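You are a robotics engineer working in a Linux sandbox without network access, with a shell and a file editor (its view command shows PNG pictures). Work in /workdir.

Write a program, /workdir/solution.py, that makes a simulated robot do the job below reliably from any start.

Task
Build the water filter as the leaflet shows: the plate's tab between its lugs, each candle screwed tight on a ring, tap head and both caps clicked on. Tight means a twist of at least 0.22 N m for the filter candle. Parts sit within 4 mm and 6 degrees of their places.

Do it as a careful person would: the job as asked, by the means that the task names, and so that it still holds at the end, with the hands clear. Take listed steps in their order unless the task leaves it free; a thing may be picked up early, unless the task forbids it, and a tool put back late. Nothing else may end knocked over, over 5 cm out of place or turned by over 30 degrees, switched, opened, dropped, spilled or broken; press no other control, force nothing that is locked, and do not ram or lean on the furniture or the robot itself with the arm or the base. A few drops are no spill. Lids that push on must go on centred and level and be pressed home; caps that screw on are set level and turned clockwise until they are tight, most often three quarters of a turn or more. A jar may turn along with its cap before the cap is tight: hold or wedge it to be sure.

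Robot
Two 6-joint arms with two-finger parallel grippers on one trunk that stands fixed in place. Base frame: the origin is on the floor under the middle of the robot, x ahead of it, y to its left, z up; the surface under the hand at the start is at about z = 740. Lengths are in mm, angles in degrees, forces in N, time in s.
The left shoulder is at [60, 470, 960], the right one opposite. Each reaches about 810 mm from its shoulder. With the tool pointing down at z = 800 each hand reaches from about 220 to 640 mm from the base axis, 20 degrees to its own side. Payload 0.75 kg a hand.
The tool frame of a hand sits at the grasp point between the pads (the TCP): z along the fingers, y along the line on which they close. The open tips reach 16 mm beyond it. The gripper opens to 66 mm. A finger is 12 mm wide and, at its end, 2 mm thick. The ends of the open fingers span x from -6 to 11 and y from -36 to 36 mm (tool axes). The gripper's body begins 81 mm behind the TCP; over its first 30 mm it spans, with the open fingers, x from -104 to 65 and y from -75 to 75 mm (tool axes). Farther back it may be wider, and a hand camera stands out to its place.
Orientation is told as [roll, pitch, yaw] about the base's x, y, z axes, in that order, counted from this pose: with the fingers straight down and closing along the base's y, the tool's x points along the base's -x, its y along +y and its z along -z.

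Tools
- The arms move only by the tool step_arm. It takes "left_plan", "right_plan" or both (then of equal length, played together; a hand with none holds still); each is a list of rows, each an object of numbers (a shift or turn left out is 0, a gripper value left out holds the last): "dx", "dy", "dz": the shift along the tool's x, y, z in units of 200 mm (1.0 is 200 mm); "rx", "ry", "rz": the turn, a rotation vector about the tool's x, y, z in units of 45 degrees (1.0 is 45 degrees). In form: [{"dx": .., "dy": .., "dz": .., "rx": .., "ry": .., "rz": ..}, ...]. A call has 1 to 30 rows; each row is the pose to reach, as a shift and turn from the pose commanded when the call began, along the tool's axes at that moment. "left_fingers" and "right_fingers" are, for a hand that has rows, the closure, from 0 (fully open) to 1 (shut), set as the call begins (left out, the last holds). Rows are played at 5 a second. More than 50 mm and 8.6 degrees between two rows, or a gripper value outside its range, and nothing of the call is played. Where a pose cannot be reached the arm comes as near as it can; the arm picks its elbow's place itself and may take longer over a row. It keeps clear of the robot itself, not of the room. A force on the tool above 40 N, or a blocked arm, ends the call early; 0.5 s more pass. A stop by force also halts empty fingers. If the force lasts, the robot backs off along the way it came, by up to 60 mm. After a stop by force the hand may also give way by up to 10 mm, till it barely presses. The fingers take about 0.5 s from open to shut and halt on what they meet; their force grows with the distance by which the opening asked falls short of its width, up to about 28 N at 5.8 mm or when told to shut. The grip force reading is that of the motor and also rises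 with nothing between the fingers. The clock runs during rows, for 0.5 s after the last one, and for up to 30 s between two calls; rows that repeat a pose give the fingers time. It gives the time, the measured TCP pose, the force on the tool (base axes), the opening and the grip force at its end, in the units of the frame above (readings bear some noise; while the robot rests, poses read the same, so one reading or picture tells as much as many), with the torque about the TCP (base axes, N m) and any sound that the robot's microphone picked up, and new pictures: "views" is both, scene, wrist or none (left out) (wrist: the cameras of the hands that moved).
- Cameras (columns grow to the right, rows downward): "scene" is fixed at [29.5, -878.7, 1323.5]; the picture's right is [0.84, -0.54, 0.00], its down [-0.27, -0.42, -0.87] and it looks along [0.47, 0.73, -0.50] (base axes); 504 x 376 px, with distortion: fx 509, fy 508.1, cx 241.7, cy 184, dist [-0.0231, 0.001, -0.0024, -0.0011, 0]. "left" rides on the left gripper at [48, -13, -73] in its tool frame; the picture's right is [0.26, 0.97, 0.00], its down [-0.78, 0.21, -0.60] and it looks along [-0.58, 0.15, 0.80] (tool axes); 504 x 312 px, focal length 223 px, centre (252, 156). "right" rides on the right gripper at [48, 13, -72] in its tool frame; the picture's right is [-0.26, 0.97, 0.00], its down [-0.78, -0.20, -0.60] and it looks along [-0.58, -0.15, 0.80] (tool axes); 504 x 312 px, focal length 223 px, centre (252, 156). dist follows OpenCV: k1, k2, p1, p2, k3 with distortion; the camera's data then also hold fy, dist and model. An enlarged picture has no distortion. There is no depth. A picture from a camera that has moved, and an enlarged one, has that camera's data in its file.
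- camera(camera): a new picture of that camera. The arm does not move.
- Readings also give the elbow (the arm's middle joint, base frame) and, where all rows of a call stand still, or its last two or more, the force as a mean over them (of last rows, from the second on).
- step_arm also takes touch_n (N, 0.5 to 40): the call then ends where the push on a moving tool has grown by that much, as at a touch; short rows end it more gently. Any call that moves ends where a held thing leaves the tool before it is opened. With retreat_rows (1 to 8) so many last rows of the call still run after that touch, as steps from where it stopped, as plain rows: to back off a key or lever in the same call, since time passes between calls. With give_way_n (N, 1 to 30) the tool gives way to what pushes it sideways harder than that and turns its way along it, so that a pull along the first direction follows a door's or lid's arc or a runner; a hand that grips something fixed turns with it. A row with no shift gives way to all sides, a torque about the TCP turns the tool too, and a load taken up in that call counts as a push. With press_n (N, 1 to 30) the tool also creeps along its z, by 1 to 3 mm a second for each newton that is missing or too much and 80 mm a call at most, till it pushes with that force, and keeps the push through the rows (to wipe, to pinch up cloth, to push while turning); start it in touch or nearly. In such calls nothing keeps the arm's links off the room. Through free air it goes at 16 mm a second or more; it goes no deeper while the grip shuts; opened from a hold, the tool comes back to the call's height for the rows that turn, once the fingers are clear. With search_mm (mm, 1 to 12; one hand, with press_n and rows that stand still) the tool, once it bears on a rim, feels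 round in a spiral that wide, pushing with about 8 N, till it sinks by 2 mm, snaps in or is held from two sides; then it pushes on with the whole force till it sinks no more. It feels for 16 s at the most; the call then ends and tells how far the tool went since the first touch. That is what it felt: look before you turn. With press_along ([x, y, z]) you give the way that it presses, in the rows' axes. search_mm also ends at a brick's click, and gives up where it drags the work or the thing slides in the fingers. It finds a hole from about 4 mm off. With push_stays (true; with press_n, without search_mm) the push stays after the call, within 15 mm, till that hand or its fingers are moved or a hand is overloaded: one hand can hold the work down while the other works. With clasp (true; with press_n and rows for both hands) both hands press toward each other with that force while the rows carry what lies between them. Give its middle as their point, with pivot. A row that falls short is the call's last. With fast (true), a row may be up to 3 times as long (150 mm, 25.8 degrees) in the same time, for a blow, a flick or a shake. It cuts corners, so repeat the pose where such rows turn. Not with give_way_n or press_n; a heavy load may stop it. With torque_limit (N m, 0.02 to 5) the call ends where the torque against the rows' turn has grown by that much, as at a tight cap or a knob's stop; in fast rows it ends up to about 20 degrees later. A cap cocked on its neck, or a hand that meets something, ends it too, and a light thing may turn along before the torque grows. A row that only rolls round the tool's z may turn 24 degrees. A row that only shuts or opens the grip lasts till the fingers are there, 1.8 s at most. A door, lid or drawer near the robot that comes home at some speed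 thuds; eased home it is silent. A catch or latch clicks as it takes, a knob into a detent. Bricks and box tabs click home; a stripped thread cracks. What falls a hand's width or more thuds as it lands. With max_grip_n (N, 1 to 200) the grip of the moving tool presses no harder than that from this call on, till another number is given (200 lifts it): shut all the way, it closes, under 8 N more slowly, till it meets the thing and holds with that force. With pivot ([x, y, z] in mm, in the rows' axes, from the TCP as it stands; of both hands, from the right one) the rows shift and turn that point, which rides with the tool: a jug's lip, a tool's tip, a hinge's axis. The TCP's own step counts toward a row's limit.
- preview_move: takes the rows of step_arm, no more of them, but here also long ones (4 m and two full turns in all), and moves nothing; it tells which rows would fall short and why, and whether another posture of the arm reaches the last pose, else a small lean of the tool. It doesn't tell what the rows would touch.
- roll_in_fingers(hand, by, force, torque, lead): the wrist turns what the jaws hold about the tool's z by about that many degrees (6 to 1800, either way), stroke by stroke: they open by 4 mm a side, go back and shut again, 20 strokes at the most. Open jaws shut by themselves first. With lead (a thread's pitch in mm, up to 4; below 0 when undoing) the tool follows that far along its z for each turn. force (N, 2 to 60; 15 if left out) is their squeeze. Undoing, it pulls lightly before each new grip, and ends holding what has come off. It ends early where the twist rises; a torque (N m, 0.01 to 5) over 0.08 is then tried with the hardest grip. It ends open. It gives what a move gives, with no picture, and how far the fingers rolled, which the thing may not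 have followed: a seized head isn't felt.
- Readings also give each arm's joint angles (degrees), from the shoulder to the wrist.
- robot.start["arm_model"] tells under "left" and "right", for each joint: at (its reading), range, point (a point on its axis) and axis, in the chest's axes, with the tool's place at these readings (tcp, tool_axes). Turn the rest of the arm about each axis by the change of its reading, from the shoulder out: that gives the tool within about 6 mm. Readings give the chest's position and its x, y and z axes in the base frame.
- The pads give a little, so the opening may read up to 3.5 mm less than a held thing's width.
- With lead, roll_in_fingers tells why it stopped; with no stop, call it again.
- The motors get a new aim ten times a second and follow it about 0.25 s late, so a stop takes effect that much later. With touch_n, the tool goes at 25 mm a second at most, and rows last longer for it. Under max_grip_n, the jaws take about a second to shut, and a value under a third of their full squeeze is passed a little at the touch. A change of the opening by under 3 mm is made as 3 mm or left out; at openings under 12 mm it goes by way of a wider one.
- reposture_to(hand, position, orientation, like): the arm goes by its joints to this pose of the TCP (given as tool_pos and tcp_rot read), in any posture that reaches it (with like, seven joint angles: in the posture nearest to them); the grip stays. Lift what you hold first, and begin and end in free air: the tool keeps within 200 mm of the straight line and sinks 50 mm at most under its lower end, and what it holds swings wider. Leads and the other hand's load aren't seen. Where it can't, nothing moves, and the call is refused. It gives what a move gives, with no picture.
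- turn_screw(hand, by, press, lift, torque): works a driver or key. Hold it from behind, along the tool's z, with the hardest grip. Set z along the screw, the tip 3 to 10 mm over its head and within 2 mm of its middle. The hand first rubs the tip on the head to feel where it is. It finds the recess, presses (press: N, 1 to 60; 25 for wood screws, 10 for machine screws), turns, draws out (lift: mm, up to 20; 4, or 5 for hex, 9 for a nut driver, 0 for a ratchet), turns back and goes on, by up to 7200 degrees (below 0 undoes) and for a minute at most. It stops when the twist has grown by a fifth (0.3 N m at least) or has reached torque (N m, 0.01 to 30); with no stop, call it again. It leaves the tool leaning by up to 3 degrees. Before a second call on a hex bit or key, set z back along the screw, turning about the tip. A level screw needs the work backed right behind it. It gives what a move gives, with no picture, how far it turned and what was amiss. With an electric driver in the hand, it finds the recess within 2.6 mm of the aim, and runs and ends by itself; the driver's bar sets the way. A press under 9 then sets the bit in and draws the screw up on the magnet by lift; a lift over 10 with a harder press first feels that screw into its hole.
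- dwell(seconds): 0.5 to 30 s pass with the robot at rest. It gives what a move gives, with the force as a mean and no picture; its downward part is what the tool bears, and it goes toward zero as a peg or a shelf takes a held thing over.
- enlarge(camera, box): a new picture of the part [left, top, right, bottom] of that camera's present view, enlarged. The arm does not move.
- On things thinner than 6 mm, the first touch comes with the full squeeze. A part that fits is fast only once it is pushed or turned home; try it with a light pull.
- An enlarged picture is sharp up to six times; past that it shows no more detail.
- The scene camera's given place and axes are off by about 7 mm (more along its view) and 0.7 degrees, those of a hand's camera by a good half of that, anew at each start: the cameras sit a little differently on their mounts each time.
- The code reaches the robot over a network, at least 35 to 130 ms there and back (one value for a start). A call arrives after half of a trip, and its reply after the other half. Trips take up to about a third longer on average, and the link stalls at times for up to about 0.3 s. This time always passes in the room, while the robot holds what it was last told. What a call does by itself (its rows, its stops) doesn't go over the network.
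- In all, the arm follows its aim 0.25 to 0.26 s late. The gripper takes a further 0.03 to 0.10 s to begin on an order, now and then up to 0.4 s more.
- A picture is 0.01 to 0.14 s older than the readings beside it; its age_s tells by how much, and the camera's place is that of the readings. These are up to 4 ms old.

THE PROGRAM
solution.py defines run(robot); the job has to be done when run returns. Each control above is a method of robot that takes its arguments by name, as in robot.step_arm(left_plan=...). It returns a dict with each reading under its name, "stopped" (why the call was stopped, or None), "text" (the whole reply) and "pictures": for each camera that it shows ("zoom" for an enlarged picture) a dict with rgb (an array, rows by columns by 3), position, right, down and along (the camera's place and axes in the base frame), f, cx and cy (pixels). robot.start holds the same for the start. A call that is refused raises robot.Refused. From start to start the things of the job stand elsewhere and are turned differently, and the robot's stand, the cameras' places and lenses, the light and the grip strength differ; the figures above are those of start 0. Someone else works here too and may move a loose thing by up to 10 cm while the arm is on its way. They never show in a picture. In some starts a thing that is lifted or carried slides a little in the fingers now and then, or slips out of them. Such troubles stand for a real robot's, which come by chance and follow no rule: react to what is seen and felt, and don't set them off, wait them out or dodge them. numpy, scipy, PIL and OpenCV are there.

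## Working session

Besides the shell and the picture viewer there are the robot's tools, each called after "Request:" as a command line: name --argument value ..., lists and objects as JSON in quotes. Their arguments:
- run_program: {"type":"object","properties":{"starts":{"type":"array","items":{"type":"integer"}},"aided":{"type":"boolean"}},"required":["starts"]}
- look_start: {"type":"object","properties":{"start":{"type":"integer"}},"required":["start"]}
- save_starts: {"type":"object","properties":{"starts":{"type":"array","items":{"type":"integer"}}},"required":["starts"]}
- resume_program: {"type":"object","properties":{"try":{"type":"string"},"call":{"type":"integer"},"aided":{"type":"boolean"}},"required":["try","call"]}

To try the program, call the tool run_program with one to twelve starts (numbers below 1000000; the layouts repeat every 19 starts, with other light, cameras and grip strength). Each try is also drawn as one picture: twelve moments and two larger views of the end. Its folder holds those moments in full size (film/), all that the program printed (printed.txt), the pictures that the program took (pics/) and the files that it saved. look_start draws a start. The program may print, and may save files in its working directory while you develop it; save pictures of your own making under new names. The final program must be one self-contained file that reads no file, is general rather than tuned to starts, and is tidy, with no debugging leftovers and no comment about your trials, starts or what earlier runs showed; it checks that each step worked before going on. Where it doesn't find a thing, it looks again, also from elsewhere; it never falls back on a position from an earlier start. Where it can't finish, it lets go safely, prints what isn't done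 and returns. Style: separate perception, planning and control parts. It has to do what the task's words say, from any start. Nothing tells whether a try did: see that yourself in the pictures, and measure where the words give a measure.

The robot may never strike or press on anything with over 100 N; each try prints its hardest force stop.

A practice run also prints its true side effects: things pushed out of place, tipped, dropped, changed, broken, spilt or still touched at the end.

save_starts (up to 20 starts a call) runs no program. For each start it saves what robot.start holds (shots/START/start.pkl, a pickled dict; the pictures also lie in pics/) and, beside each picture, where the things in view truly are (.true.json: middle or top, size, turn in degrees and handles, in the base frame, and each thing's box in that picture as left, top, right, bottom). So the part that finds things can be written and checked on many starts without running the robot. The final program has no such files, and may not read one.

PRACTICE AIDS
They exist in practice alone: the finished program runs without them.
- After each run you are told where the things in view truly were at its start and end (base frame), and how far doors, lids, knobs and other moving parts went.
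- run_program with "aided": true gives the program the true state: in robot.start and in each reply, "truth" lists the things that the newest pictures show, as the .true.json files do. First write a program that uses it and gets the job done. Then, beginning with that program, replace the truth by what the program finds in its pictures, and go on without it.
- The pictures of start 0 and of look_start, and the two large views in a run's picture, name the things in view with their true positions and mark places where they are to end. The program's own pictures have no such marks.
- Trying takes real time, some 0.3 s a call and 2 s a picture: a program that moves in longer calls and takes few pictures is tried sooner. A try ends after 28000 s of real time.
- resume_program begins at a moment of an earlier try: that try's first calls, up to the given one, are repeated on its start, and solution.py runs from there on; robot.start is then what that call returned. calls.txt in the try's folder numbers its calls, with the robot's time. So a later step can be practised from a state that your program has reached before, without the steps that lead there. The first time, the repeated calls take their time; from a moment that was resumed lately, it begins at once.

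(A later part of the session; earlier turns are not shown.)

```bash
cd /workdir/src2; cat room.py plan.py
```

```text
from parts import *
from arm import *

# =============================================================================
# Planning: what is in the way
# =============================================================================

# Balls (x, y, z, radius) that cover a finger, y counted from its pad, and the rest of the hand, in the tool frame.
FINGER_BALLS = np.array([(x, y, z, r) for xs, y, z, r in [
    ((1, 6.5), 1, 14.2, 2.3), ((0, 7), 2.3, 8, 3.2), ((-3, 3, 9), 3.5, 1, 4), ((-5, 2, 9), 6, -8, 6),
    ((-7, 1, 9), 9, -19, 8), ((-8, 9), 12, -32, 11), ((-10, 4, 17), 14, -48, 13), ((-8, 12), 14, -68, 14)] for x in xs])
HAND_BALLS = np.array([(x, y, -98, 19) for x in (-15, 15) for y in (-60, -30, 0, 30, 60)] + [
    (0, 0, -125, 38), (0, 0, -160, 36), (0, 0, -200, 38), (48, -12, -78, 18), (48, 12, -78, 18), (35, 0, -95, 18),
    (-80, 0, -120, 32), (-50, 0, -135, 24)], float)
FOREARM_RADIUS = 38.0
CRUISE = 900.0  # hand and load travel above this height, which clears the loose parts even if they have been moved

# Furniture: the robot's own stand in the base frame, the leaflet and the wall behind the board in the board's frame.
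ROBOT_STAND = Shape(boxes=[("", (-200, -600, 0), (205, 600, 825))])
BACKGROUND = Shape(boxes=[("", (205, 30, -12), (400, 400, 230)), ("", (310, -1000, -12), (500, 1000, 800))])


# How far a part may be from the pose expected of it: shifts (mm) and turns (degrees) along the base axes.
STANDING = vec(30.0, 30.0, 0.6, 0.2, 0.2, 10.0)
SEATED = vec(30.0, 30.0, 1.0, 0.4, 0.4, 10.0)
LOOSE = vec(30.0, 30.0, 6.0, 6.0, 6.0, 10.0)


class Part:
    """A part as far as it is known. It is lost till it has been found, and has a seat once it is fitted."""

    def __init__(self, kind, T, shape=None):
        self.kind, self.shape = kind, shape or SHAPES[kind]
        self.seat, self.lost = None, True
        self.expect(T, LOOSE)

    def expect(self, T, spread):
        """Begins a new stay: earlier sightings no longer tell where the part is."""
        self.stay = Stay(self.shape, T, spread)

    def renew(self, T=None):
        """Begins a new stay that rests as the last one did, after the part may have slid."""
        T = self.pose if T is None else T
        self.expect(slid(self.stay.expected, T), self.stay.spread)
        self.stay.pose = T

    def rests_like(self, T, spread):
        """Takes the height and the lean that are expected in this stay from pose T."""
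        self.stay.expected, self.stay.spread = slid(T, self.pose), spread

    @property
    def pose(self):
        return self.stay.pose

    @property
    def centre(self):
        return apply(self.pose, self.shape.centre)

    @property
    def lean(self):
        return angle_between(axis_of(self.pose), UP)


class Room:
    """What is known to stand on the table."""

    def __init__(self):
        self.board, self.holders = None, []
        self.parts = [Part(kind, pose(UP * BOARD_TOP)) for kind in INVENTORY]

    def of_kind(self, kind):
        return [part for part in self.parts if part.kind == kind]

    def the(self, kind):
        return self.of_kind(kind)[0]

    def stack(self):
        return [part for part in self.parts if part.kind == "tank" or part.seat is not None]

    def move_stack(self, before, after, without=()):
        """Moves the filter's parts along with one of them, which has slid from one pose to another."""
        for part in self.stack():
            if part not in without:
                part.renew(slid(before, after) @ inverse(before) @ part.pose)

    def fog(self):
        """The height up to which the parts that are lost may stand anywhere."""
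        return max([(part.pose[2, 3] if part.seat else BOARD_TOP) + part.shape.hull[:, 2].max()
                    for part in self.parts if part.lost], default=TABLE_TOP)

    def seat_pose(self, seat):
        return self.the(seat.carrier).pose @ pose(seat.place)

    def on_board(self, points):
        """The points in the board's frame."""
        return apply(inverse(self.board), points)

    def ground(self, points, margin=0.0):
        """The height of the board or the table under each point."""
        if self.board is None:
            return np.full(np.shape(points)[:-1], BOARD_TOP)
        over = (np.abs(self.on_board(points)[..., :2]) < BOARD_HALF + np.asarray(margin)[..., None]).all(-1)
        return np.where(over, BOARD_TOP, TABLE_TOP)

    def things(self, without=()):
        return ([(part.shape, part.pose) for part in self.parts if part not in without and not part.lost]
                + [(shape, pose([*stay.pose[:2, 3], BOARD_TOP])) for shape, stay in self.holders])

    def obstacles(self, without=()):
        behind = [] if self.board is None else [(BACKGROUND, self.board)]
        return self.things(without) + [(ROBOT_STAND, pose())] + behind


def gap_to(obstacles, points, radii, enough=40.0):
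    """The smallest gap between some balls and the obstacles, if it is less than enough."""
    for shape, T in obstacles:
        local = apply(inverse(T), points)
        near = np.linalg.norm(local - shape.centre, axis=1) - radii < shape.size + enough
        if near.any():
            enough = min(enough, float((shape.distance(local[near]) - radii[near]).min()))
    return enough


def arm_balls(arm, q, opening):
    """Centres and radii of the balls that cover the fingers, the hand and the forearm, in that order."""
    elbow, wrist, tool = arm.linkage.chain(q)
    finger = FINGER_BALLS + [0.0, opening / 2, 0.0, 0.0]
    hand = np.vstack([finger, finger * [1, -1, 1, 1], HAND_BALLS])
    forearm = np.linspace(wrist, elbow, 8)[1:]
    return np.vstack([apply(tool, hand[:, :3]), forearm]), np.r_[hand[:, 3], np.full(len(forearm), FOREARM_RADIUS)]


def posture(arm, T):
    """Joint angles for a tool pose, if they are well clear of the joints' ends and of singular postures."""
    q = arm.linkage.inverse(T)
    if q is None:
        return None
    low, high = arm.linkage.limits.T
    inside = ((q > low + 4.0) & (q < high - 4.0)).all()
    return q if inside and 28.0 < q[2] < 150.0 and abs(q[3]) < 115.0 and q[4] > 14.0 else None


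def loaded_balls(arm, q, opening=None, load=None):
    """The arm's balls, and the points of a load (part, pose in the tool frame) or else of what it holds."""
    points, radii = arm_balls(arm, q, arm.opening if opening is None else opening)
    part, in_hand = load or (arm.held, arm.in_hand)
    if part is None:
        return points, radii
    skin = apply(arm.linkage.forward(q) @ in_hand, part.shape.skin)
    return np.vstack([points, skin]), np.r_[radii, np.zeros(len(skin))]


def lowest(arm, q):
    points, radii = loaded_balls(arm, q)
    return float((points[:, 2] - radii).min())


def free_gap(room, arm, q, opening=None, load=None):
    """The gap that the arm and its load have to everything that is known, at this posture."""
    points, radii = loaded_balls(arm, q, opening, load)
    above = float((points[:, 2] - radii - room.ground(points, radii + 10.0)).min())
    return min(above, gap_to(room.obstacles([load[0] if load else arm.held]), points, radii))


def joint_line(a, b, step=4.0):
    count = int(np.abs((b - a) * [1.0, 1.0, 1.0, 0.7, 0.7, 0.55]).max() / step) + 1
    return list(np.linspace(a, b, count + 1)[1:])


def route(room, arm, goal):
    """A joint path from the arm's posture to the goal that keeps as clear and as high as its two ends allow."""
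    start, floor = arm.joints, max(CRUISE, room.fog() + 15.0)
    ends = [(place_of(arm.linkage.forward(q)), min(free_gap(room, arm, q) - 2.0, 28.0)) for q in (start, goal)]

    def clear(a, b):
        for q in joint_line(a, b, 2.0):
            tcp = place_of(arm.linkage.forward(q))
            if free_gap(room, arm, q) < min([28.0] + [gap + 0.1 * norm(tcp - end) for end, gap in ends]):
                return False
            if lowest(arm, q) < floor and min(norm((tcp - end)[:2]) for end, _ in ends) > 70.0:
                return False
        return True

    def ways_out(q):
        """Paths that lift the tool from a posture, higher and higher, drawn in to the shoulder where they must."""
        path, T = [q], arm.linkage.forward(q)
        inward = unit((arm.linkage.shoulder - place_of(T)) * [1.0, 1.0, 0.0])
        yield path
        for _ in range(14):
            for shift in (UP * 30.0, UP * 25.0 + inward * 15.0, UP * 15.0 + inward * 25.0):
                higher = posture(arm, shifted(T, shift))
                if higher is not None and clear(path[-1], higher):
                    path, T = path + [higher], shifted(T, shift)
                    break
            else:
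                return
            yield path

    if clear(start, goal):
        return joint_line(start, goal)
    outs, ins = list(ways_out(start)), list(ways_out(goal))

    def height(path):
        return arm.linkage.forward(path[-1])[2, 3]

    levels = np.arange(min(height(outs[0]), height(ins[0])) + 30.0, max(height(outs[-1]), height(ins[-1])) + 30.0, 30.0)
    tried = set()
    for level in levels:
        out, into = (min(paths, key=lambda path: abs(height(path) - level)) for paths in (outs, ins))
        if (len(out), len(into)) not in tried:
            tried.add((len(out), len(into)))
            if clear(out[-1], into[-1]):
                return out[1:] + joint_line(out[-1], into[-1]) + into[-2::-1]
    rng = np.random.default_rng(0)
    for _ in range(60):
        via = (outs[-1][-1] + ins[-1][-1]) / 2 + rng.normal(size=6) * [15, 15, 15, 5, 10, 5] + [0, -15, 0, 0, 0, 0]
        if posture(arm, arm.linkage.forward(via)) is not None and clear(outs[-1][-1], via) and clear(via, ins[-1][-1]):
            return outs[-1][1:] + joint_line(outs[-1][-1], via) + joint_line(via, ins[-1][-1]) + ins[-1][-2::-1]
    raise Setback(f"the {arm.side} arm has no free way")


def look_pose(arm, target, distance, R):
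    """The tool pose with these axes whose camera has the target at that distance, just short of the fingertips."""
    eye = place_of(arm.mount)
    sight = unit(vec(0.0, 0.0, 62.0) - eye)
    return pose(target - R @ (eye + sight * distance), R)


def find_look(room, arm, target, distance, wish=(0.0, 10.0, 0.0)):
    """A free posture that looks at the target, as near as may be to the wished side, tilt and roll."""
    ahead = heading(target - arm.linkage.shoulder)
    options = [(side, tilt, wish[2] * share, far) for side in (-40, -20, 0, 20, 40) for tilt in range(-20, 61, 10)
               for share in (1.0, 0.5) for far in (1.0, 1.3, 1.7, 2.2)]
    options.sort(key=lambda o: abs(o[0] - wish[0]) / 2 + abs(o[1] - wish[1]) + abs(o[2] - wish[2]) / 3 + 50 * (o[3] - 1))
    for side, tilt, roll, far in options:
        q = posture(arm, look_pose(arm, target, distance * far, tool_axes(ahead + side, tilt) @ rot_z(roll)))
        if q is not None and lowest(arm, q) > room.fog() + 20.0 and free_gap(room, arm, q) > 30.0:
            return q
    raise Setback(f"the {arm.side} arm finds no place to look from")
from room import *

# =============================================================================
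# Planning: grasps, seats and places to set things down
# =============================================================================

FINGERTIP, PAD_MIDDLE = 16.4, 3.0


class Grasp:
    """A tool pose in a part's frame. Grasps of one family differ only by a turn about the part's axis."""

    def __init__(self, family, T, width):
        self.family, self.pose, self.width = family, T, width
        self.tilt = angle_between(axis_of(T), -UP)
        self.opening = min(max(width + 18.0, 36.0), FULL_OPENING)


def tool_at(point, depth, azimuth, tilt, across=PAD_MIDDLE):
    """The tool pose that has a point between its pads, at some depth behind the fingertips."""
    R = tool_axes(azimuth, tilt)
    return pose(point - R @ [across, 0.0, FINGERTIP - depth], R)


def top_grasps(lowest, depth, width, most=55, across=PAD_MIDDLE):
    """Grasps across a round part from above, with the fingertips down to the given height on it."""
    tilts = [tilt for tilt in range(-55, 56, 5) if abs(tilt) <= most and (tilt % 10 == 0 or abs(tilt) > 30)]
    heights = {tilt: lowest + depth * bearing(tilt)[0] + 5.0 * abs(bearing(tilt)[1]) for tilt in tilts}
    return [Grasp(("top", lowest, tilt), tool_at(UP * heights[tilt], depth, azimuth, tilt, across), width)
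            for tilt in tilts for azimuth in range(0, 360, 15)]


def body_grasps(height, depth, width):
    """Grasps across a round part at a slant, to turn it over."""
    return [Grasp(("body", side * tilt), tool_at(UP * height, depth, azimuth, side * tilt), width)
            for tilt in (20, 35, 45, 55, 70, 90, 110, 135, 150) for side in (-1, 1) for azimuth in range(0, 360, 15)]


def wall_grasps(radius, top, depth, skip=0):
    """Grasps on the wall of an open vessel, leaning along the rim."""
    return [Grasp(("wall", side, tilt),
                  tool_at(bearing(angle) * radius + UP * (top - depth / 2 * bearing(tilt)[0]), depth / 2, angle + side, tilt), 3.4)
            for tilt in (-30, -15, 0, 15, 25, 35, 45, 52) for side in (-90, 90) for angle in range(skip, 361 - max(skip, 1), 10)]


GRASPS = {
    "tank": wall_grasps(79.8, 185.0, 44.0, skip=40),
    "barrel": wall_grasps(80.0, 135.0, 26.0),
    "plate": top_grasps(27.0, 16.0, 13.4),
    "lid": top_grasps(15.0, 7.0, 55.6),
    "ring": top_grasps(-1.5, 3.8, 34.0, most=40) + top_grasps(0.3, 2.0, 34.0, most=30),
    "candle": top_grasps(62.0, 18.0, 47.8, most=0, across=0.0) + body_grasps(62.0, 16.0, 47.8),
    "strainer": top_grasps(33.0, 5.0, 47.0) + body_grasps(26.0, 12.0, 56.4),
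    "dust cap": top_grasps(2.5, 5.0, 56.0) + body_grasps(8.0, 5.0, 56.0),
    "tap head": top_grasps(13.5, 5.0, 29.4) + body_grasps(18.0, 6.0, 29.4),
    "vent cap": top_grasps(2.5, 6.0, 22.0) + body_grasps(8.0, 6.0, 22.0),
}


def reach_cost(room, arm, part, T, grasp, rise=40.0, elbow=None):
    """How awkward it is to hold the part at pose T with this grasp, and to come and go; None if it can't be done."""
    tool = T @ grasp.pose
    tilt = angle_between(axis_of(tool), -UP)
    if tilt > 57.0 or abs(tool[2, 1]) > 0.45:
        return None
    postures = [posture(arm, X) for X in (tool, shifted(tool, UP * rise), shifted(tool, -50.0 * axis_of(tool)))]
    least = (58.0 if part.kind == "tank" else 38.0) if elbow is None else elbow
    if any(q is None or q[2] < least for q in postures) or np.ptp(postures, axis=0).max() > 60.0:
        return None
    obstacles, fingers = room.obstacles([part]), 2 * len(FINGER_BALLS)
    points, radii = arm_balls(arm, postures[0], grasp.opening)
    above = points[:, 2] - radii - room.ground(points)
    if above[:fingers].min() < -1.2:
        return None
    points[:fingers, 2] += 6.0
    gap = min(above[fingers:].min() - 3.0, gap_to(obstacles, points, radii, 18.0))
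    if gap > 2.5:
        gap = min(gap, gap_to([(part.shape, T)], points[fingers:], radii[fingers:], 18.0),
                  gap_to(obstacles, *arm_balls(arm, postures[2], grasp.opening), 18.0))
    if gap <= 2.5:
        return None
    _, _, bent, twist, bend, roll = postures[0]
    bent = min(q[2] for q in postures)
    return (18.0 - gap + 0.12 * tilt + 12.0 * abs(tool[2, 1]) + 0.25 * max(0.0, 70.0 - bent) + 0.6 * max(0.0, 48.0 - bent)
            + 0.03 * abs(twist) + 0.3 * max(0.0, 30.0 - bend) + 0.015 * abs(roll) + 0.1 * max(0.0, abs(roll) - 130.0))


def ways_to_take(room, arm, part, T, grasps=None, **limits):
    """The grasps that work on the part at pose T, with their costs, best first."""
    costs = [(reach_cost(room, arm, part, T, grasp, **limits), grasp) for grasp in grasps or GRASPS[part.kind]]
    return sorted([way for way in costs if way[0] is not None], key=lambda way: way[0])


class Goal:
    """Where a part is to go: a pose, or any turn of it about its own axis."""

    def __init__(self, T, any_turn, rise=40.0, most_tilt=180.0):
        self.pose, self.any_turn, self.rise, self.most_tilt = T, any_turn, rise, most_tilt
        self.known = {}

    def way(self, room, arm, part, grasp):
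        """The cost and the tool pose of the best way to get there with this grasp, or None."""
        key = arm.side, grasp.family if self.any_turn else grasp
            poses = [self.pose @ pose(R=rot_z(a)) for a in (range(0, 360, 15) if self.any_turn else [0])]
            ways = [(reach_cost(room, arm, part, T, grasp, self.rise), T @ grasp.pose)
                    for T in poses if grasp.tilt <= self.most_tilt]
            self.known[key] = min([way for way in ways if way[0] is not None], key=lambda way: way[0], default=None)


class Transfer:
    """One arm takes a part with a grasp and brings it to a goal, where the tool has the given pose."""

    def __init__(self, cost, arm, grasp, goal, tool):
        self.cost, self.arm, self.grasp, self.goal, self.tool = cost, arm, grasp, goal, tool

    @property
    def result(self):
        return self.tool @ inverse(self.grasp.pose)


def best_transfer(room, arm, part, ways, goal):
    best = None
    for cost, grasp in ways:
        if best is not None and cost >= best.cost:
            break
        way = goal.way(room, arm, part, grasp)
        if way is not None and (best is None or cost + way[0] < best.cost):
            best = Transfer(cost + way[0], arm, grasp, goal, way[1])
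    return best


def free_spots(room, part):
    """Level places on the board and on the table beside it where the part fits, each with its gap to other things."""
    radius = part.shape.rings[:, 2].max()
    x, y = np.meshgrid(np.arange(-150.0, 151.0, 10.0), np.arange(-640.0, 401.0, 10.0))
    x, y = x.ravel(), y.ravel()
    foot = min(radius, 25.0) + 8.0
    on_board = (np.abs(x) < BOARD_HALF[0] - foot) & (np.abs(y) < BOARD_HALF[1] - foot)
    beside = (y < -BOARD_HALF[1] - radius - 15.0) & (x > -BOARD_HALF[0] + foot)
    spots = apply(room.board, np.c_[x, y, np.where(on_board, 0.0, TABLE_TOP - BOARD_TOP)][on_board | beside])
    gaps = np.full(len(spots), 60.0)
    for shape, T in room.things([part]):
        outline = cv2.convexHull(apply(T, shape.hull)[:, :2].astype(np.float32))
        near = np.nonzero(np.linalg.norm(spots[:, :2] - T[:2, 3], axis=1) < 2 * shape.size + radius + 60.0)[0]
        gaps[near] = np.minimum(gaps[near], [-cv2.pointPolygonTest(outline, tuple(spots[k, :2]), True) - radius for k in near])
    return spots[gaps > 7.0], gaps[gaps > 7.0]


def spread_out(spots, costs, apart, count):
    """The cheapest spots that lie some way apart."""
    chosen = []
    for k in np.argsort(costs):
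        if len(chosen) < count and all(norm(spots[k] - spots[j]) >= apart for j in chosen):
            chosen.append(k)
    return chosen


def span(arm, points):
    return np.linalg.norm((points - arm.linkage.shoulder)[..., :2], axis=-1)


def fits_at(room, part, T, gap=6.0):
    skin = apply(T, part.shape.skin)
    return gap_to(room.obstacles([part]), skin, np.zeros(len(skin))) > gap


def seat_goal(room, seat):
    return Goal(room.seat_pose(seat), seat.kind not in KEYED, seat.rise, 7.0 if seat.screws else 46.0)


def resting_goals(room, arm, builder, part, lean, count):
    """Goals on the board for a part at this lean, where the arm can leave it and the builder can take it."""
    spots, gaps = free_spots(room, part)
    costs = np.maximum(span(builder, spots), 470.0) + 1.5 * np.maximum(span(arm, spots) - 580.0, 0.0) - 1.5 * gaps
    costs += 0.1 * np.linalg.norm(spots - part.centre, axis=1) + 300.0 * (spots[:, 2] < BOARD_TOP)
    for k in spread_out(spots, costs, 35.0, count):
        for yaw in range(0, 360, 30) if lean or part.kind in KEYED else [0]:
            T = rest_pose(part.shape, spots[k], lean, yaw)
            if fits_at(room, part, T):
                yield Goal(T, part.kind not in KEYED)


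def next_transfer(room, arms, builder, part, goal):
    """The transfer that brings a part to its goal, or else to a rest from which the way there is shorter."""
    ways = {arm: ways_to_take(room, arm, part, part.pose) for arm in arms if span(arm, part.centre) < 900.0}
    direct = best_transfer(room, builder, part, ways.get(builder, []), goal)
    if direct is not None and direct.cost < 30.0:
        return direct
    best = (np.inf, None) if direct is None else (direct.cost - 12.0, direct)
    for lean in sorted((0.0, *OTHER_RESTS.get(part.kind, ()))):
        if best[1] is not None and lean or lean > part.lean + 15.0:
            break
        for arm in [arm for arm in ways if ways[arm]]:
            for rest in resting_goals(room, arm, builder, part, lean, 2 if lean else 5):
                first = best_transfer(room, arm, part, ways[arm], rest)
                if first is not None and first.cost < best[0]:
                    onward = onward_cost(room, builder, part, rest.pose, goal)
                    best = min(best, (first.cost + onward, first), key=lambda option: option[0])
    if best[1] is None:
        raise Setback(f"no arm can take the {part.kind} where it is")
    return best[1]


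def onward_cost(room, builder, part, T, goal):
    """The cost of the builder's next transfer from pose T, or a high one that grows with what is left to do."""
    lean = angle_between(axis_of(T), UP)
    ways = ways_to_take(room, builder, part, T)
    if lean < 1.0:
        onward = best_transfer(room, builder, part, ways, goal)
        if onward is not None:
            return onward.cost
    costs = [cost for cost, grasp in ways if grasp.tilt < 56.0]
    return 100.0 + lean + min(costs, default=50.0 + span(builder, place_of(T)) / 5.0)
```

```bash
cd /workdir/src2; cat haul.py find.py watch.py
```

```text
from plan import *

# =============================================================================
# Planning: moving the tank, which is more than a shoulder can raise at a long reach
# =============================================================================

SHOULDER_LIMIT = 11.0
LEAST_ELBOW = 37.0


class Haul:
    """Ways for one arm to move the tank upright with one grasp.

    A state holds the waist, shoulder and elbow angles and the tank's turn relative to the waist.
    """

    def __init__(self, room, arm, tank, grasp):
        self.room, self.arm, self.tank, self.grasp = room, arm, tank, grasp
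        self.in_hand = inverse(grasp.pose)

    def state(self, T):
        q = posture(self.arm, T @ self.grasp.pose)
        return None if q is None else np.r_[q[:3], wrap(yaw_of(T) - self.arm.linkage.mirror * q[0])]

    def joints(self, state):
        linkage = self.arm.linkage
        R = rot_z(state[3] + linkage.mirror * state[0]) @ self.grasp.pose[:3, :3]
        return posture(self.arm, pose(linkage.chain(np.r_[state[:3], 0, 0, 0])[1] + R[:, 2] * linkage.hand, R))

    def burden(self, q):
        """The torque (N m) that the arm and the tank put on the shoulder."""
        elbow, wrist, tool = self.arm.linkage.chain(q)
        points = np.array([elbow, wrist, place_of(tool), place_of(tool @ self.in_hand)]) - self.arm.linkage.shoulder
        return points @ bearing(heading(points[1])) @ [7.4, 7.6, 3.3, 8.4] / 1000.0

    def leg(self, a, b, gap):
        """The joint path of a straight line between two states, or None if it is blocked or too heavy."""
        count = int(np.abs((b - a) / [2.5, 3.0, 4.0, 7.0]).max()) + 1
        path = [self.joints(state) for state in np.linspace(a, b, count + 1)[1:]]
        if any(q is None or q[2] < LEAST_ELBOW for q in path) or np.abs(np.diff(path, axis=0)).max(initial=0) > 30.0:
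            return None
        if b[1] < a[1] and max(map(self.burden, path)) > SHOULDER_LIMIT:
            return None
        for q in path[::-1]:
            if free_gap(self.room, self.arm, q, 4.0, (self.tank, self.in_hand)) < gap:
                return None
        return path

    def ways_up(self, T):
        """Legs that lift the tank off pose T with the elbow, swing it round the wrist and raise the shoulder."""
        start = self.state(T)
        swings = sorted(((lift, swing, waist) for lift in (9, 13, 18, 24) for swing in range(-120, 121, 15) for waist in (0, -7, 7)),
                        key=lambda s: 2 * abs(s[0] - 13) + abs(s[1]) + 2 * abs(s[2]))
        lifts = {}
        for lift, swing, waist in swings if start is not None else ():
            a = start - [0, 0, lift, 0]
            b = a + [waist, 0, 0, swing]
            q = self.joints(b)
            if q is not None and self.burden(q) < SHOULDER_LIMIT:
                if lift not in lifts:
                    lifts[lift] = self.leg(start, a, 3.0)
                swung = lifts[lift] and self.leg(a, b, 24.0)
                c = b - [0, 7, 0, 0]
                raised = swung and self.leg(b, c, 24.0)
                if raised:
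                    yield [lifts[lift], swung, raised], c

    def way_down(self, c, T):
        """Legs from a raised state to just above pose T."""
        end = self.state(shifted(T, UP * 40.0))
        if end is None:
            return None
        end[3] = c[3] + wrap(end[3] - c[3])
        for first, last in ((0, 0), (7, 7), (12, 14), (18, 20), (18, 30), (25, 38)):
            a, b = c - [0, first, 0, 0], end - [0, last, 0, 0]
            across = self.leg(a, b, 30.0)
            legs = across and [self.leg(c, a, 24.0), across, self.leg(b, end, 12.0)]
            if legs and all(legs):
                return legs
        return None


def drag_target(room, arm, tank):
    """The pose nearest to the arm's shoulder to which the tank can slide in a straight line."""
    others, best = room.obstacles([tank]), tank.pose
    for way in range(0, 360, 8):
        for length in np.arange(10.0, 130.0, 10.0):
            T = shifted(tank.pose, bearing(way) * length)
            skin = apply(T, tank.shape.skin)
            if span(arm, place_of(T)) > span(arm, place_of(tank.pose)) or span(arm, place_of(T)) < 500.0 \
                    or (room.ground(place_of(T), -60.0) != room.ground(place_of(tank.pose))) \
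                    or gap_to(others, skin, np.zeros(len(skin))) < 14.0:
                break
            best = min(best, T, key=lambda X: span(arm, place_of(X)))
    return best


def plan_haul(room, arm, tank, goals):
    """A grasp, a pose to drag the tank to, the legs through the air and the goal they end at; or None."""
    dragged = drag_target(room, arm, tank)
    ways = []
    for cost, grasp in ways_to_take(room, arm, tank, tank.pose, rise=0.0, elbow=42.0):
        there = reach_cost(room, arm, tank, dragged, grasp, 50.0, LEAST_ELBOW)
        if there is not None:
            haul = Haul(room, arm, tank, grasp)
            ways.append((cost + there + 25.0 * max(0.0, haul.burden(posture(arm, dragged @ grasp.pose)) - SHOULDER_LIMIT), haul))
    for _, haul in sorted(ways, key=lambda way: way[0])[:30]:
        ends = [(reach_cost(room, arm, tank, T, haul.grasp, 50.0, 50.0), cost, T) for cost, T in goals]
        ends = sorted([end for end in ends if end[0] is not None], key=lambda end: end[0] + end[1])
        for (up, raised), _ in zip(haul.ways_up(dragged) if ends else (), range(3)):
            for _, _, T in ends[:4]:
                down = haul.way_down(raised, T)
                if down:
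                    return haul.grasp, dragged, up + down, T
    return None


def building_sites(room, arm, tank):
    """Poses for the tank on the table beside the board, within easy reach of the arm, each with a cost."""
    spots, gaps = free_spots(room, tank)
    costs = np.abs(span(arm, spots) - 390.0) / 6.0 - gaps / 8.0 + 200.0 * (spots[:, 2] > TABLE_TOP)
    costs += np.maximum(0.0, room.on_board(spots)[:, 1] + 600.0) / 8.0
    sites = []
    for k in spread_out(spots, costs, 40.0, 2):
        for yaw in range(0, 360, 15):
            T = pose(spots[k], rot_z(yaw))
            socket = apply(T, SOCKET)
            over_table = room.on_board(socket)[0] > -BOARD_HALF[0] - 20.0
            if over_table and fits_at(room, tank, T, 20.0) and room.ground(apply(T, tank.shape.hull), 15.0).max() == TABLE_TOP:
                sites.append((costs[k] + abs(span(arm, socket) - 380.0) / 15.0, T))
    return sites


def halfway_sites(room, arm, tank):
    """Poses for the tank on the board that are nearer to the arm's shoulder, each with a cost."""
    spots, gaps = free_spots(room, tank)
    inside = room.ground(spots, -40.0) > TABLE_TOP
    costs = span(arm, spots) / 4.0 - np.minimum(gaps, 25.0) + 1000.0 * (~inside | (span(arm, spots) < span(arm, tank.centre) - 260.0))
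    poses = [(costs[k], pose(spots[k], rot_z(yaw))) for k in spread_out(spots, costs, 15.0, 3) for yaw in range(0, 360, 15)]
    return [(cost, T) for cost, T in poses if cost < 1000.0 and fits_at(room, tank, T, 10.0)]
from parts import *

# =============================================================================
# Perception: telling a part by its edges and colours, and searching pictures for it
# =============================================================================

PLAIN = 0.13  # the mean of an edge map where there is nothing in particular
TILTED = (8.0, 22.0)  # about how far a wide and a narrow part lean when they hang over the board's edge
TILE = 90.0  # over this width a shape keeps its outline well enough


def ramp(values, zero, one):
    return np.clip((values - zero) / (one - zero), 0.0, 1.0)


def likeness(colours, name):
    """How well each colour goes with a name, from 0 to 1, under any of the usual lights."""
    red, green, blue = colours.T
    light, cool, warm = colours.mean(1), (blue - red) / (blue + red + 20.0), (red - green) / (red + green + 20.0)
    if name == "blue":
        return ramp(cool, 0.08, 0.18)
    if name == "red":
        return ramp(warm, 0.12, 0.2)
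    if name in ("white", "beige"):
        return ramp(light, *((70.0, 115.0) if name == "white" else (110.0, 160.0))) * ramp(np.abs(cool), 0.28, 0.17)
    if name == "grey":
        return ramp(light, 55.0, 90.0) * ramp(np.abs(cool), 0.17, 0.1)
    return ramp(np.abs(cool), 0.4, 0.22)


def colour_match(shape, T, view):
    """How well the view has the shape's colours where its faces would show."""
    outline = view.project(apply(T, shape.hull))
    low, high = np.maximum(outline.min(0), 0.0), np.minimum(outline.max(0), [view.width, view.height])
    pixels = np.stack(np.meshgrid(*np.linspace(low, high, 26).T), -1).reshape(-1, 2)
    eye, rays = apply(inverse(T), view.eye), view.rays(pixels) @ T[:3, :3]
    depths, faces = shape.cast(eye, rays)
    shown = (faces >= 0) & view.shows(pixels)
    shown[shown] = view.sees(apply(T, eye + rays[shown] * depths[shown, None]))
    colours, names = view.colours(pixels), np.where(shown, shape.face_colours[faces], "")
    named = [(name, names == name) for name in set(names) - {""}]
    matches = [(likeness(colours[where], name).mean(), min(where.sum(), 30)) for name, where in named]
    return 1.0 if shape.clear or not matches else float(np.average([m[0] for m in matches], weights=[m[1] for m in matches]))


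def best_fit(shape, guesses, view, slack, spread, pivot=None, reach=0.0):
    """The best fit within some slack (mm) of any of the guesses; its score counts edges and colours.

    reach (mm) is how far single edges may still be off when the shape as a whole has been slid into place.
    """
    keep = 3 if len(guesses) < 4 else 1
    pixels = float(np.clip(reach * view.f / view.depth(apply(guesses[0], shape.centre)), 6.0, 20.0))
    fits = [fit_shape(shape, T, view, spread, pixels, guess, pivot)
            for guess in guesses for T in slide_search(shape, guess, view, slack, keep) + [guess] * (keep > 1)]
    for fit in fits:
        fit.score *= min(1.0, 0.2 + colour_match(shape, fit.pose, view))
    return max(fits, key=lambda fit: fit.gain)


@functools.lru_cache(maxsize=4000)
def outline_from(shape, direction):
    return shape.edges(shape.centre + unit(direction) * max(350.0, 3.0 * shape.size), shape.size / 6.0)


class Evidence:
    """A view with its edge maps at several scales."""

    def __init__(self, view):
        self.view, self.maps = view, {}

    def worth(self, points):
        """How well the view shows some points."""
        depths = self.view.depth(points)
        return float((self.view.shows(self.view.project(points)) * (depths > 60.0) / np.maximum(depths, 300.0)).mean())

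    def votes(self, shape, T, offsets, step):
        """For the shape at pose T, shifted by each offset: how much more response its edges have than a plain top."""
        view = self.view
        points, tangents = outline_from(shape, tuple(np.round(7.0 * unit(apply(inverse(T), view.eye) - shape.centre))))
        points, tangents = apply(T, points), tangents @ T[:3, :3].T
        along_edge = view.project(points + 0.05 * tangents) - view.project(points)
        scale = 2.0 ** np.clip(np.round(np.log2(1.4 * norm(place_of(T) - view.eye) / (step * view.f))), -4, 0)
        if scale not in self.maps:
            self.maps[scale] = direction_maps(view, scale)
        maps = self.maps[scale]
        bins = np.round(np.arctan2(along_edge[:, 0], -along_edge[:, 1]) / np.pi * len(maps)).astype(int) % len(maps)
        pixels = view.project(points + offsets[:, None])
        shown = view.shows(pixels)
        u, v = (np.where(shown[..., None], pixels, 0.0) * scale).astype(int).transpose(2, 0, 1)
        return ((maps[bins, v, u] - PLAIN) * shown).sum(1)


def turns_of(T, step):
    return [T @ pose(R=rot_z(angle)) for angle in np.arange(0.0, 360.0, step)]


def leaning(shape, lean, step):
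    return [rest_pose(shape, np.zeros(3), lean, yaw) for yaw in np.arange(0.0, 360.0, step if lean < 180.0 else 360.0)]


class Sweep:
    """Views of the table, in which parts are looked for one after the other."""

    def __init__(self, views, ground):
        self.evidence, self.ground = [Evidence(view) for view in views], ground

    def explain(self, shape, T):
        """Takes a known thing out of the search."""
        for e in [] if shape.clear else self.evidence:
            e.view.hide(apply(T, shape.hull), 2.0)

    def _best_views(self, points, count):
        worths = [e.worth(points) for e in self.evidence]
        return [self.evidence[k] for k in np.argsort(worths)[::-1][:count] if worths[k] > 0.0]

    def candidates(self, shape, rests, middle, half, count=1, step=None, views=5, level=None):
        """The best poses, each after its score, for a shape in one of its rests within a rectangle on the table."""
        step = step or float(np.clip(shape.size / 10.0, 2.5, 8.0))
        spots = np.stack(np.meshgrid(*[np.arange(m - h, m + h, step) for m, h in zip(middle, half)], [0.0]), -1)[:, :, 0]
        spots[..., 2] = self.ground(spots) if level is None else level
        scores, side = np.zeros((len(rests),) + spots.shape[:2]), int(TILE / step)
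        for row in range(0, spots.shape[0], side):
            for column in range(0, spots.shape[1], side):
                tile = spots[row:row + side, column:column + side]
                centre = tile.mean((0, 1))
                offsets = tile.reshape(-1, 3) - centre
                for e in self._best_views(centre + (shape.hull[::7] + offsets[::29, None]).reshape(-1, 3), views):
                    votes = [e.votes(shape, shifted(rest, centre), offsets, step) for rest in rests]
                    scores[:, row:row + side, column:column + side] += np.reshape(votes, (-1,) + tile.shape[:2])
        best, found = scores.max(0), []
        for _ in range(count):
            row, column = np.unravel_index(best.argmax(), best.shape)
            found.append((float(best[row, column]), shifted(rests[scores[:, row, column].argmax()], spots[row, column])))
            best[np.linalg.norm(spots - spots[row, column], axis=2) < 0.6 * shape.size + 6.0] = -np.inf
        return found

    def board(self, near):
        shape = SHAPES["board"]
        rests = [pose(R=rot_z(yaw)) for yaw in np.arange(-15.0, 16.0, 2.0)]
        rough = self.candidates(shape, rests, near, (260.0, 260.0), views=14, level=BOARD_TOP)[0][1]
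        rests = [pose(R=rot_z(yaw_of(rough) + yaw)) for yaw in np.arange(-1.8, 1.9, 0.3)]
        return self.candidates(shape, rests, place_of(rough), (12.0, 12.0), step=2.0, views=24, level=BOARD_TOP)[0][1]

    def proposals(self, kind, shape, middle, half, count, thorough):
        """For each of the likeliest places of a part, the poses that it may have there."""
        upright = [pose()] + ([pose(UP * HOLDERS[kind][1])] if kind in HOLDERS and HOLDERS[kind][1] else [])
        leans = OTHER_RESTS.get(kind, ())
        rests = turns_of(pose(), 90.0) if kind in KEYED else list(upright)
        if leans and (thorough or kind == "candle"):
            rests += leaning(shape, leans[0], 20.0 if shape.size > 40.0 else 40.0)
        for _, T in self.candidates(shape, rests, middle, half, count):
            spot, near = apply(T, shape.centre), (0.3 * min(shape.size, 60.0) + 8.0,) * 2
            groups = [(turns_of(pose(), 8.0) if kind in KEYED else upright, None)]
            groups += [(leaning(shape, lean, 400.0 / shape.size), None) for lean in leans if thorough or lean < 180.0]
            if kind not in KEYED and np.ptp(self.ground(spot + circle(shape.size))) > 1.0:
                groups.append((leaning(shape, TILTED[0] if shape.size > 60.0 else TILTED[1], 30.0), TABLE_TOP))
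            found = [self.candidates(shape, rests, spot, near, level=level)[0] for rests, level in groups]
            best = max(score for score, _ in found)
            if best > 0.0:
                yield [T for score, T in sorted(found, key=lambda f: -f[0]) if score > 0.7 * best]
from haul import *
from find import *

# =============================================================================
# Perception: measuring the parts with the hands' cameras
# =============================================================================

GOOD_FIT = 0.36
UNCALIBRATED = vec(30.0, 30.0, 30.0, 5.0, 5.0, 8.0)
IN_HAND_SPREAD = vec(3.0, 0.8, 3.0, 2.0, 5.0, 2.5)


class Watcher:
    """Keeps the room's poses and the arms' calibration true to the pictures."""

    def __init__(self, room, arms):
        self.room, self.calibration = room, Calibration(arms)

    def _prepared(self, view, arm, part):
        """The view, told what may hide the part; through a clear part the lines of other things show, too."""
        view.blockers = self.room.things([part, arm.held])
        if arm.held not in (None, part):
            view.blockers.append((arm.held.shape, view.pose @ inverse(arm.mount) @ arm.in_hand))
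        for shape, T in view.blockers if part.shape.clear else ():
            view.hide_edges(shape, T, 2.0)
        return view

    def view_of(self, arm, part, T, margin):
        return self._prepared(arm.photograph(apply(T, part.shape.hull), margin), arm, part)

    def share_seen(self, arm, part, tool):
        """The share of a part's edges that the camera would show at this tool pose."""
        edges = Edges(part.shape, part.pose, self._prepared(arm.placed(arm.lens, tool), arm, part))
        return len(edges.points) / max(edges.total, 1)

    def _is_other(self, arm, part, fit):
        """Whether a fit has found another part of the same kind."""
        twins = [other for other in self.room.of_kind(part.kind) if other not in (part, arm.held) and not other.lost]
        return any(norm(other.centre - apply(fit.pose, part.shape.centre)) < 20.0 for other in twins)

    def sight_tank(self, arm, guesses, slack):
        """The fit of the tank and of its turn in the view of an arm that may not be calibrated yet, or None."""
        tank = self.room.the("tank")
        view = self.view_of(arm, tank, guesses[0], slack + 10.0)
        fit = best_fit(tank.shape, guesses, view, slack, UNCALIBRATED)
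        if len(guesses) > 1:
            fit = best_fit(tank.shape, turns_of(fit.pose, 12.0), view, 4.0, UNCALIBRATED)
        return fit if fit.score > GOOD_FIT + 0.06 else None

    def identify(self, arm, part, guesses):
        """Tells whether the part has about one of these poses, and if so takes that for its pose."""
        view = self.view_of(arm, part, guesses[0], 30.0)
        lying = [T for T in guesses if 60.0 < angle_between(axis_of(T), UP) < 120.0]
        groups = [[T] for T in guesses] + [[turned(T, rot_z(180.0), apply(T, part.shape.centre))] for T in lying]
        fits = [best_fit(part.shape, group, view, 16.0, vec(15, 15, 5, 6, 6, 8), reach=4.0) for group in groups]
        fit = max(fits, key=lambda fit: fit.gain * (1.2 if angle_between(axis_of(fit.pose), UP) < 10.0 else 1.0))
        if fit.score < GOOD_FIT + 0.04 or fit.share < 0.3 or self._is_other(arm, part, fit):
            return False
        part.expect(fit.pose, LOOSE)
        self.calibration.add(arm, part.stay, fit)
        return True

    def measure(self, arm, part, slack=8.0, steady=3.0):
        """Looks for a part within some slack of its pose. Where it has moved more than steady, a new stay begins."""
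        view = self.view_of(arm, part, part.pose, slack + 4.0)
        spread = np.r_[slack, slack, part.stay.spread[2:5] + [0.8, 0.4, 0.4], 5.0]
        fit = best_fit(part.shape, [part.pose], view, slack, spread, reach=part.stay.spread[3] / 3.0)
        if fit.score < GOOD_FIT or self._is_other(arm, part, fit):
            return False
        if norm(apply(fit.pose, part.shape.centre) - part.centre) > steady:
            part.renew(fit.pose)
        self.calibration.add(arm, part.stay, fit)
        return True

    def missing_neighbours(self, arm, point):
        """The tall parts near a point that the camera should show where they are believed to be, but does not."""
        picture, missing = arm.photograph(), []
        for part in self.room.parts:
            if part is not arm.held and not part.lost and not part.seat and part.shape.size > 50.0 \
                    and norm((part.centre - point)[:2]) < 200.0 + part.shape.size:
                view = self._prepared(arm.placed(picture, arm.tool), arm, part)
                edges = Edges(part.shape, part.pose, view)
                if len(edges.points) > 0.6 * edges.total and \
                        best_fit(part.shape, [part.pose], view, 10.0, STANDING).score < GOOD_FIT - 0.06:
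                    missing.append(part)
        return missing

    def measure_in_hand(self, arm):
        """Finds how the held part lies between the fingers."""
        part = arm.held
        view = self.view_of(arm, part, arm.tool @ arm.in_hand, 10.0)
        tool = arm.tool
        T = tool @ arm.in_hand
        stiffness = stiffness_along(tool, IN_HAND_SPREAD)
        pads = apply(tool, [PAD_MIDDLE, 0.0, 6.0])
        fit = best_fit(part.shape, [T], view, 4.0, stiffness, apply(inverse(T), pads))
        if fit.score < GOOD_FIT + 0.08:
            slips = [shifted(turned(T, rot(tool[:3, 1] * angle), pads), -UP * sink)
                     for angle in (0, -10, 10, -22, 22, -36, 36) for sink in (0.0, 7.0)]
            other = best_fit(part.shape, slips, view, 12.0, stiffness, apply(inverse(T), pads))
            fit = other if other.score > fit.score + 0.08 else fit
        if fit.score > GOOD_FIT - 0.06:
            arm.in_hand = inverse(tool) @ fit.pose
        return fit.score > GOOD_FIT - 0.06
```

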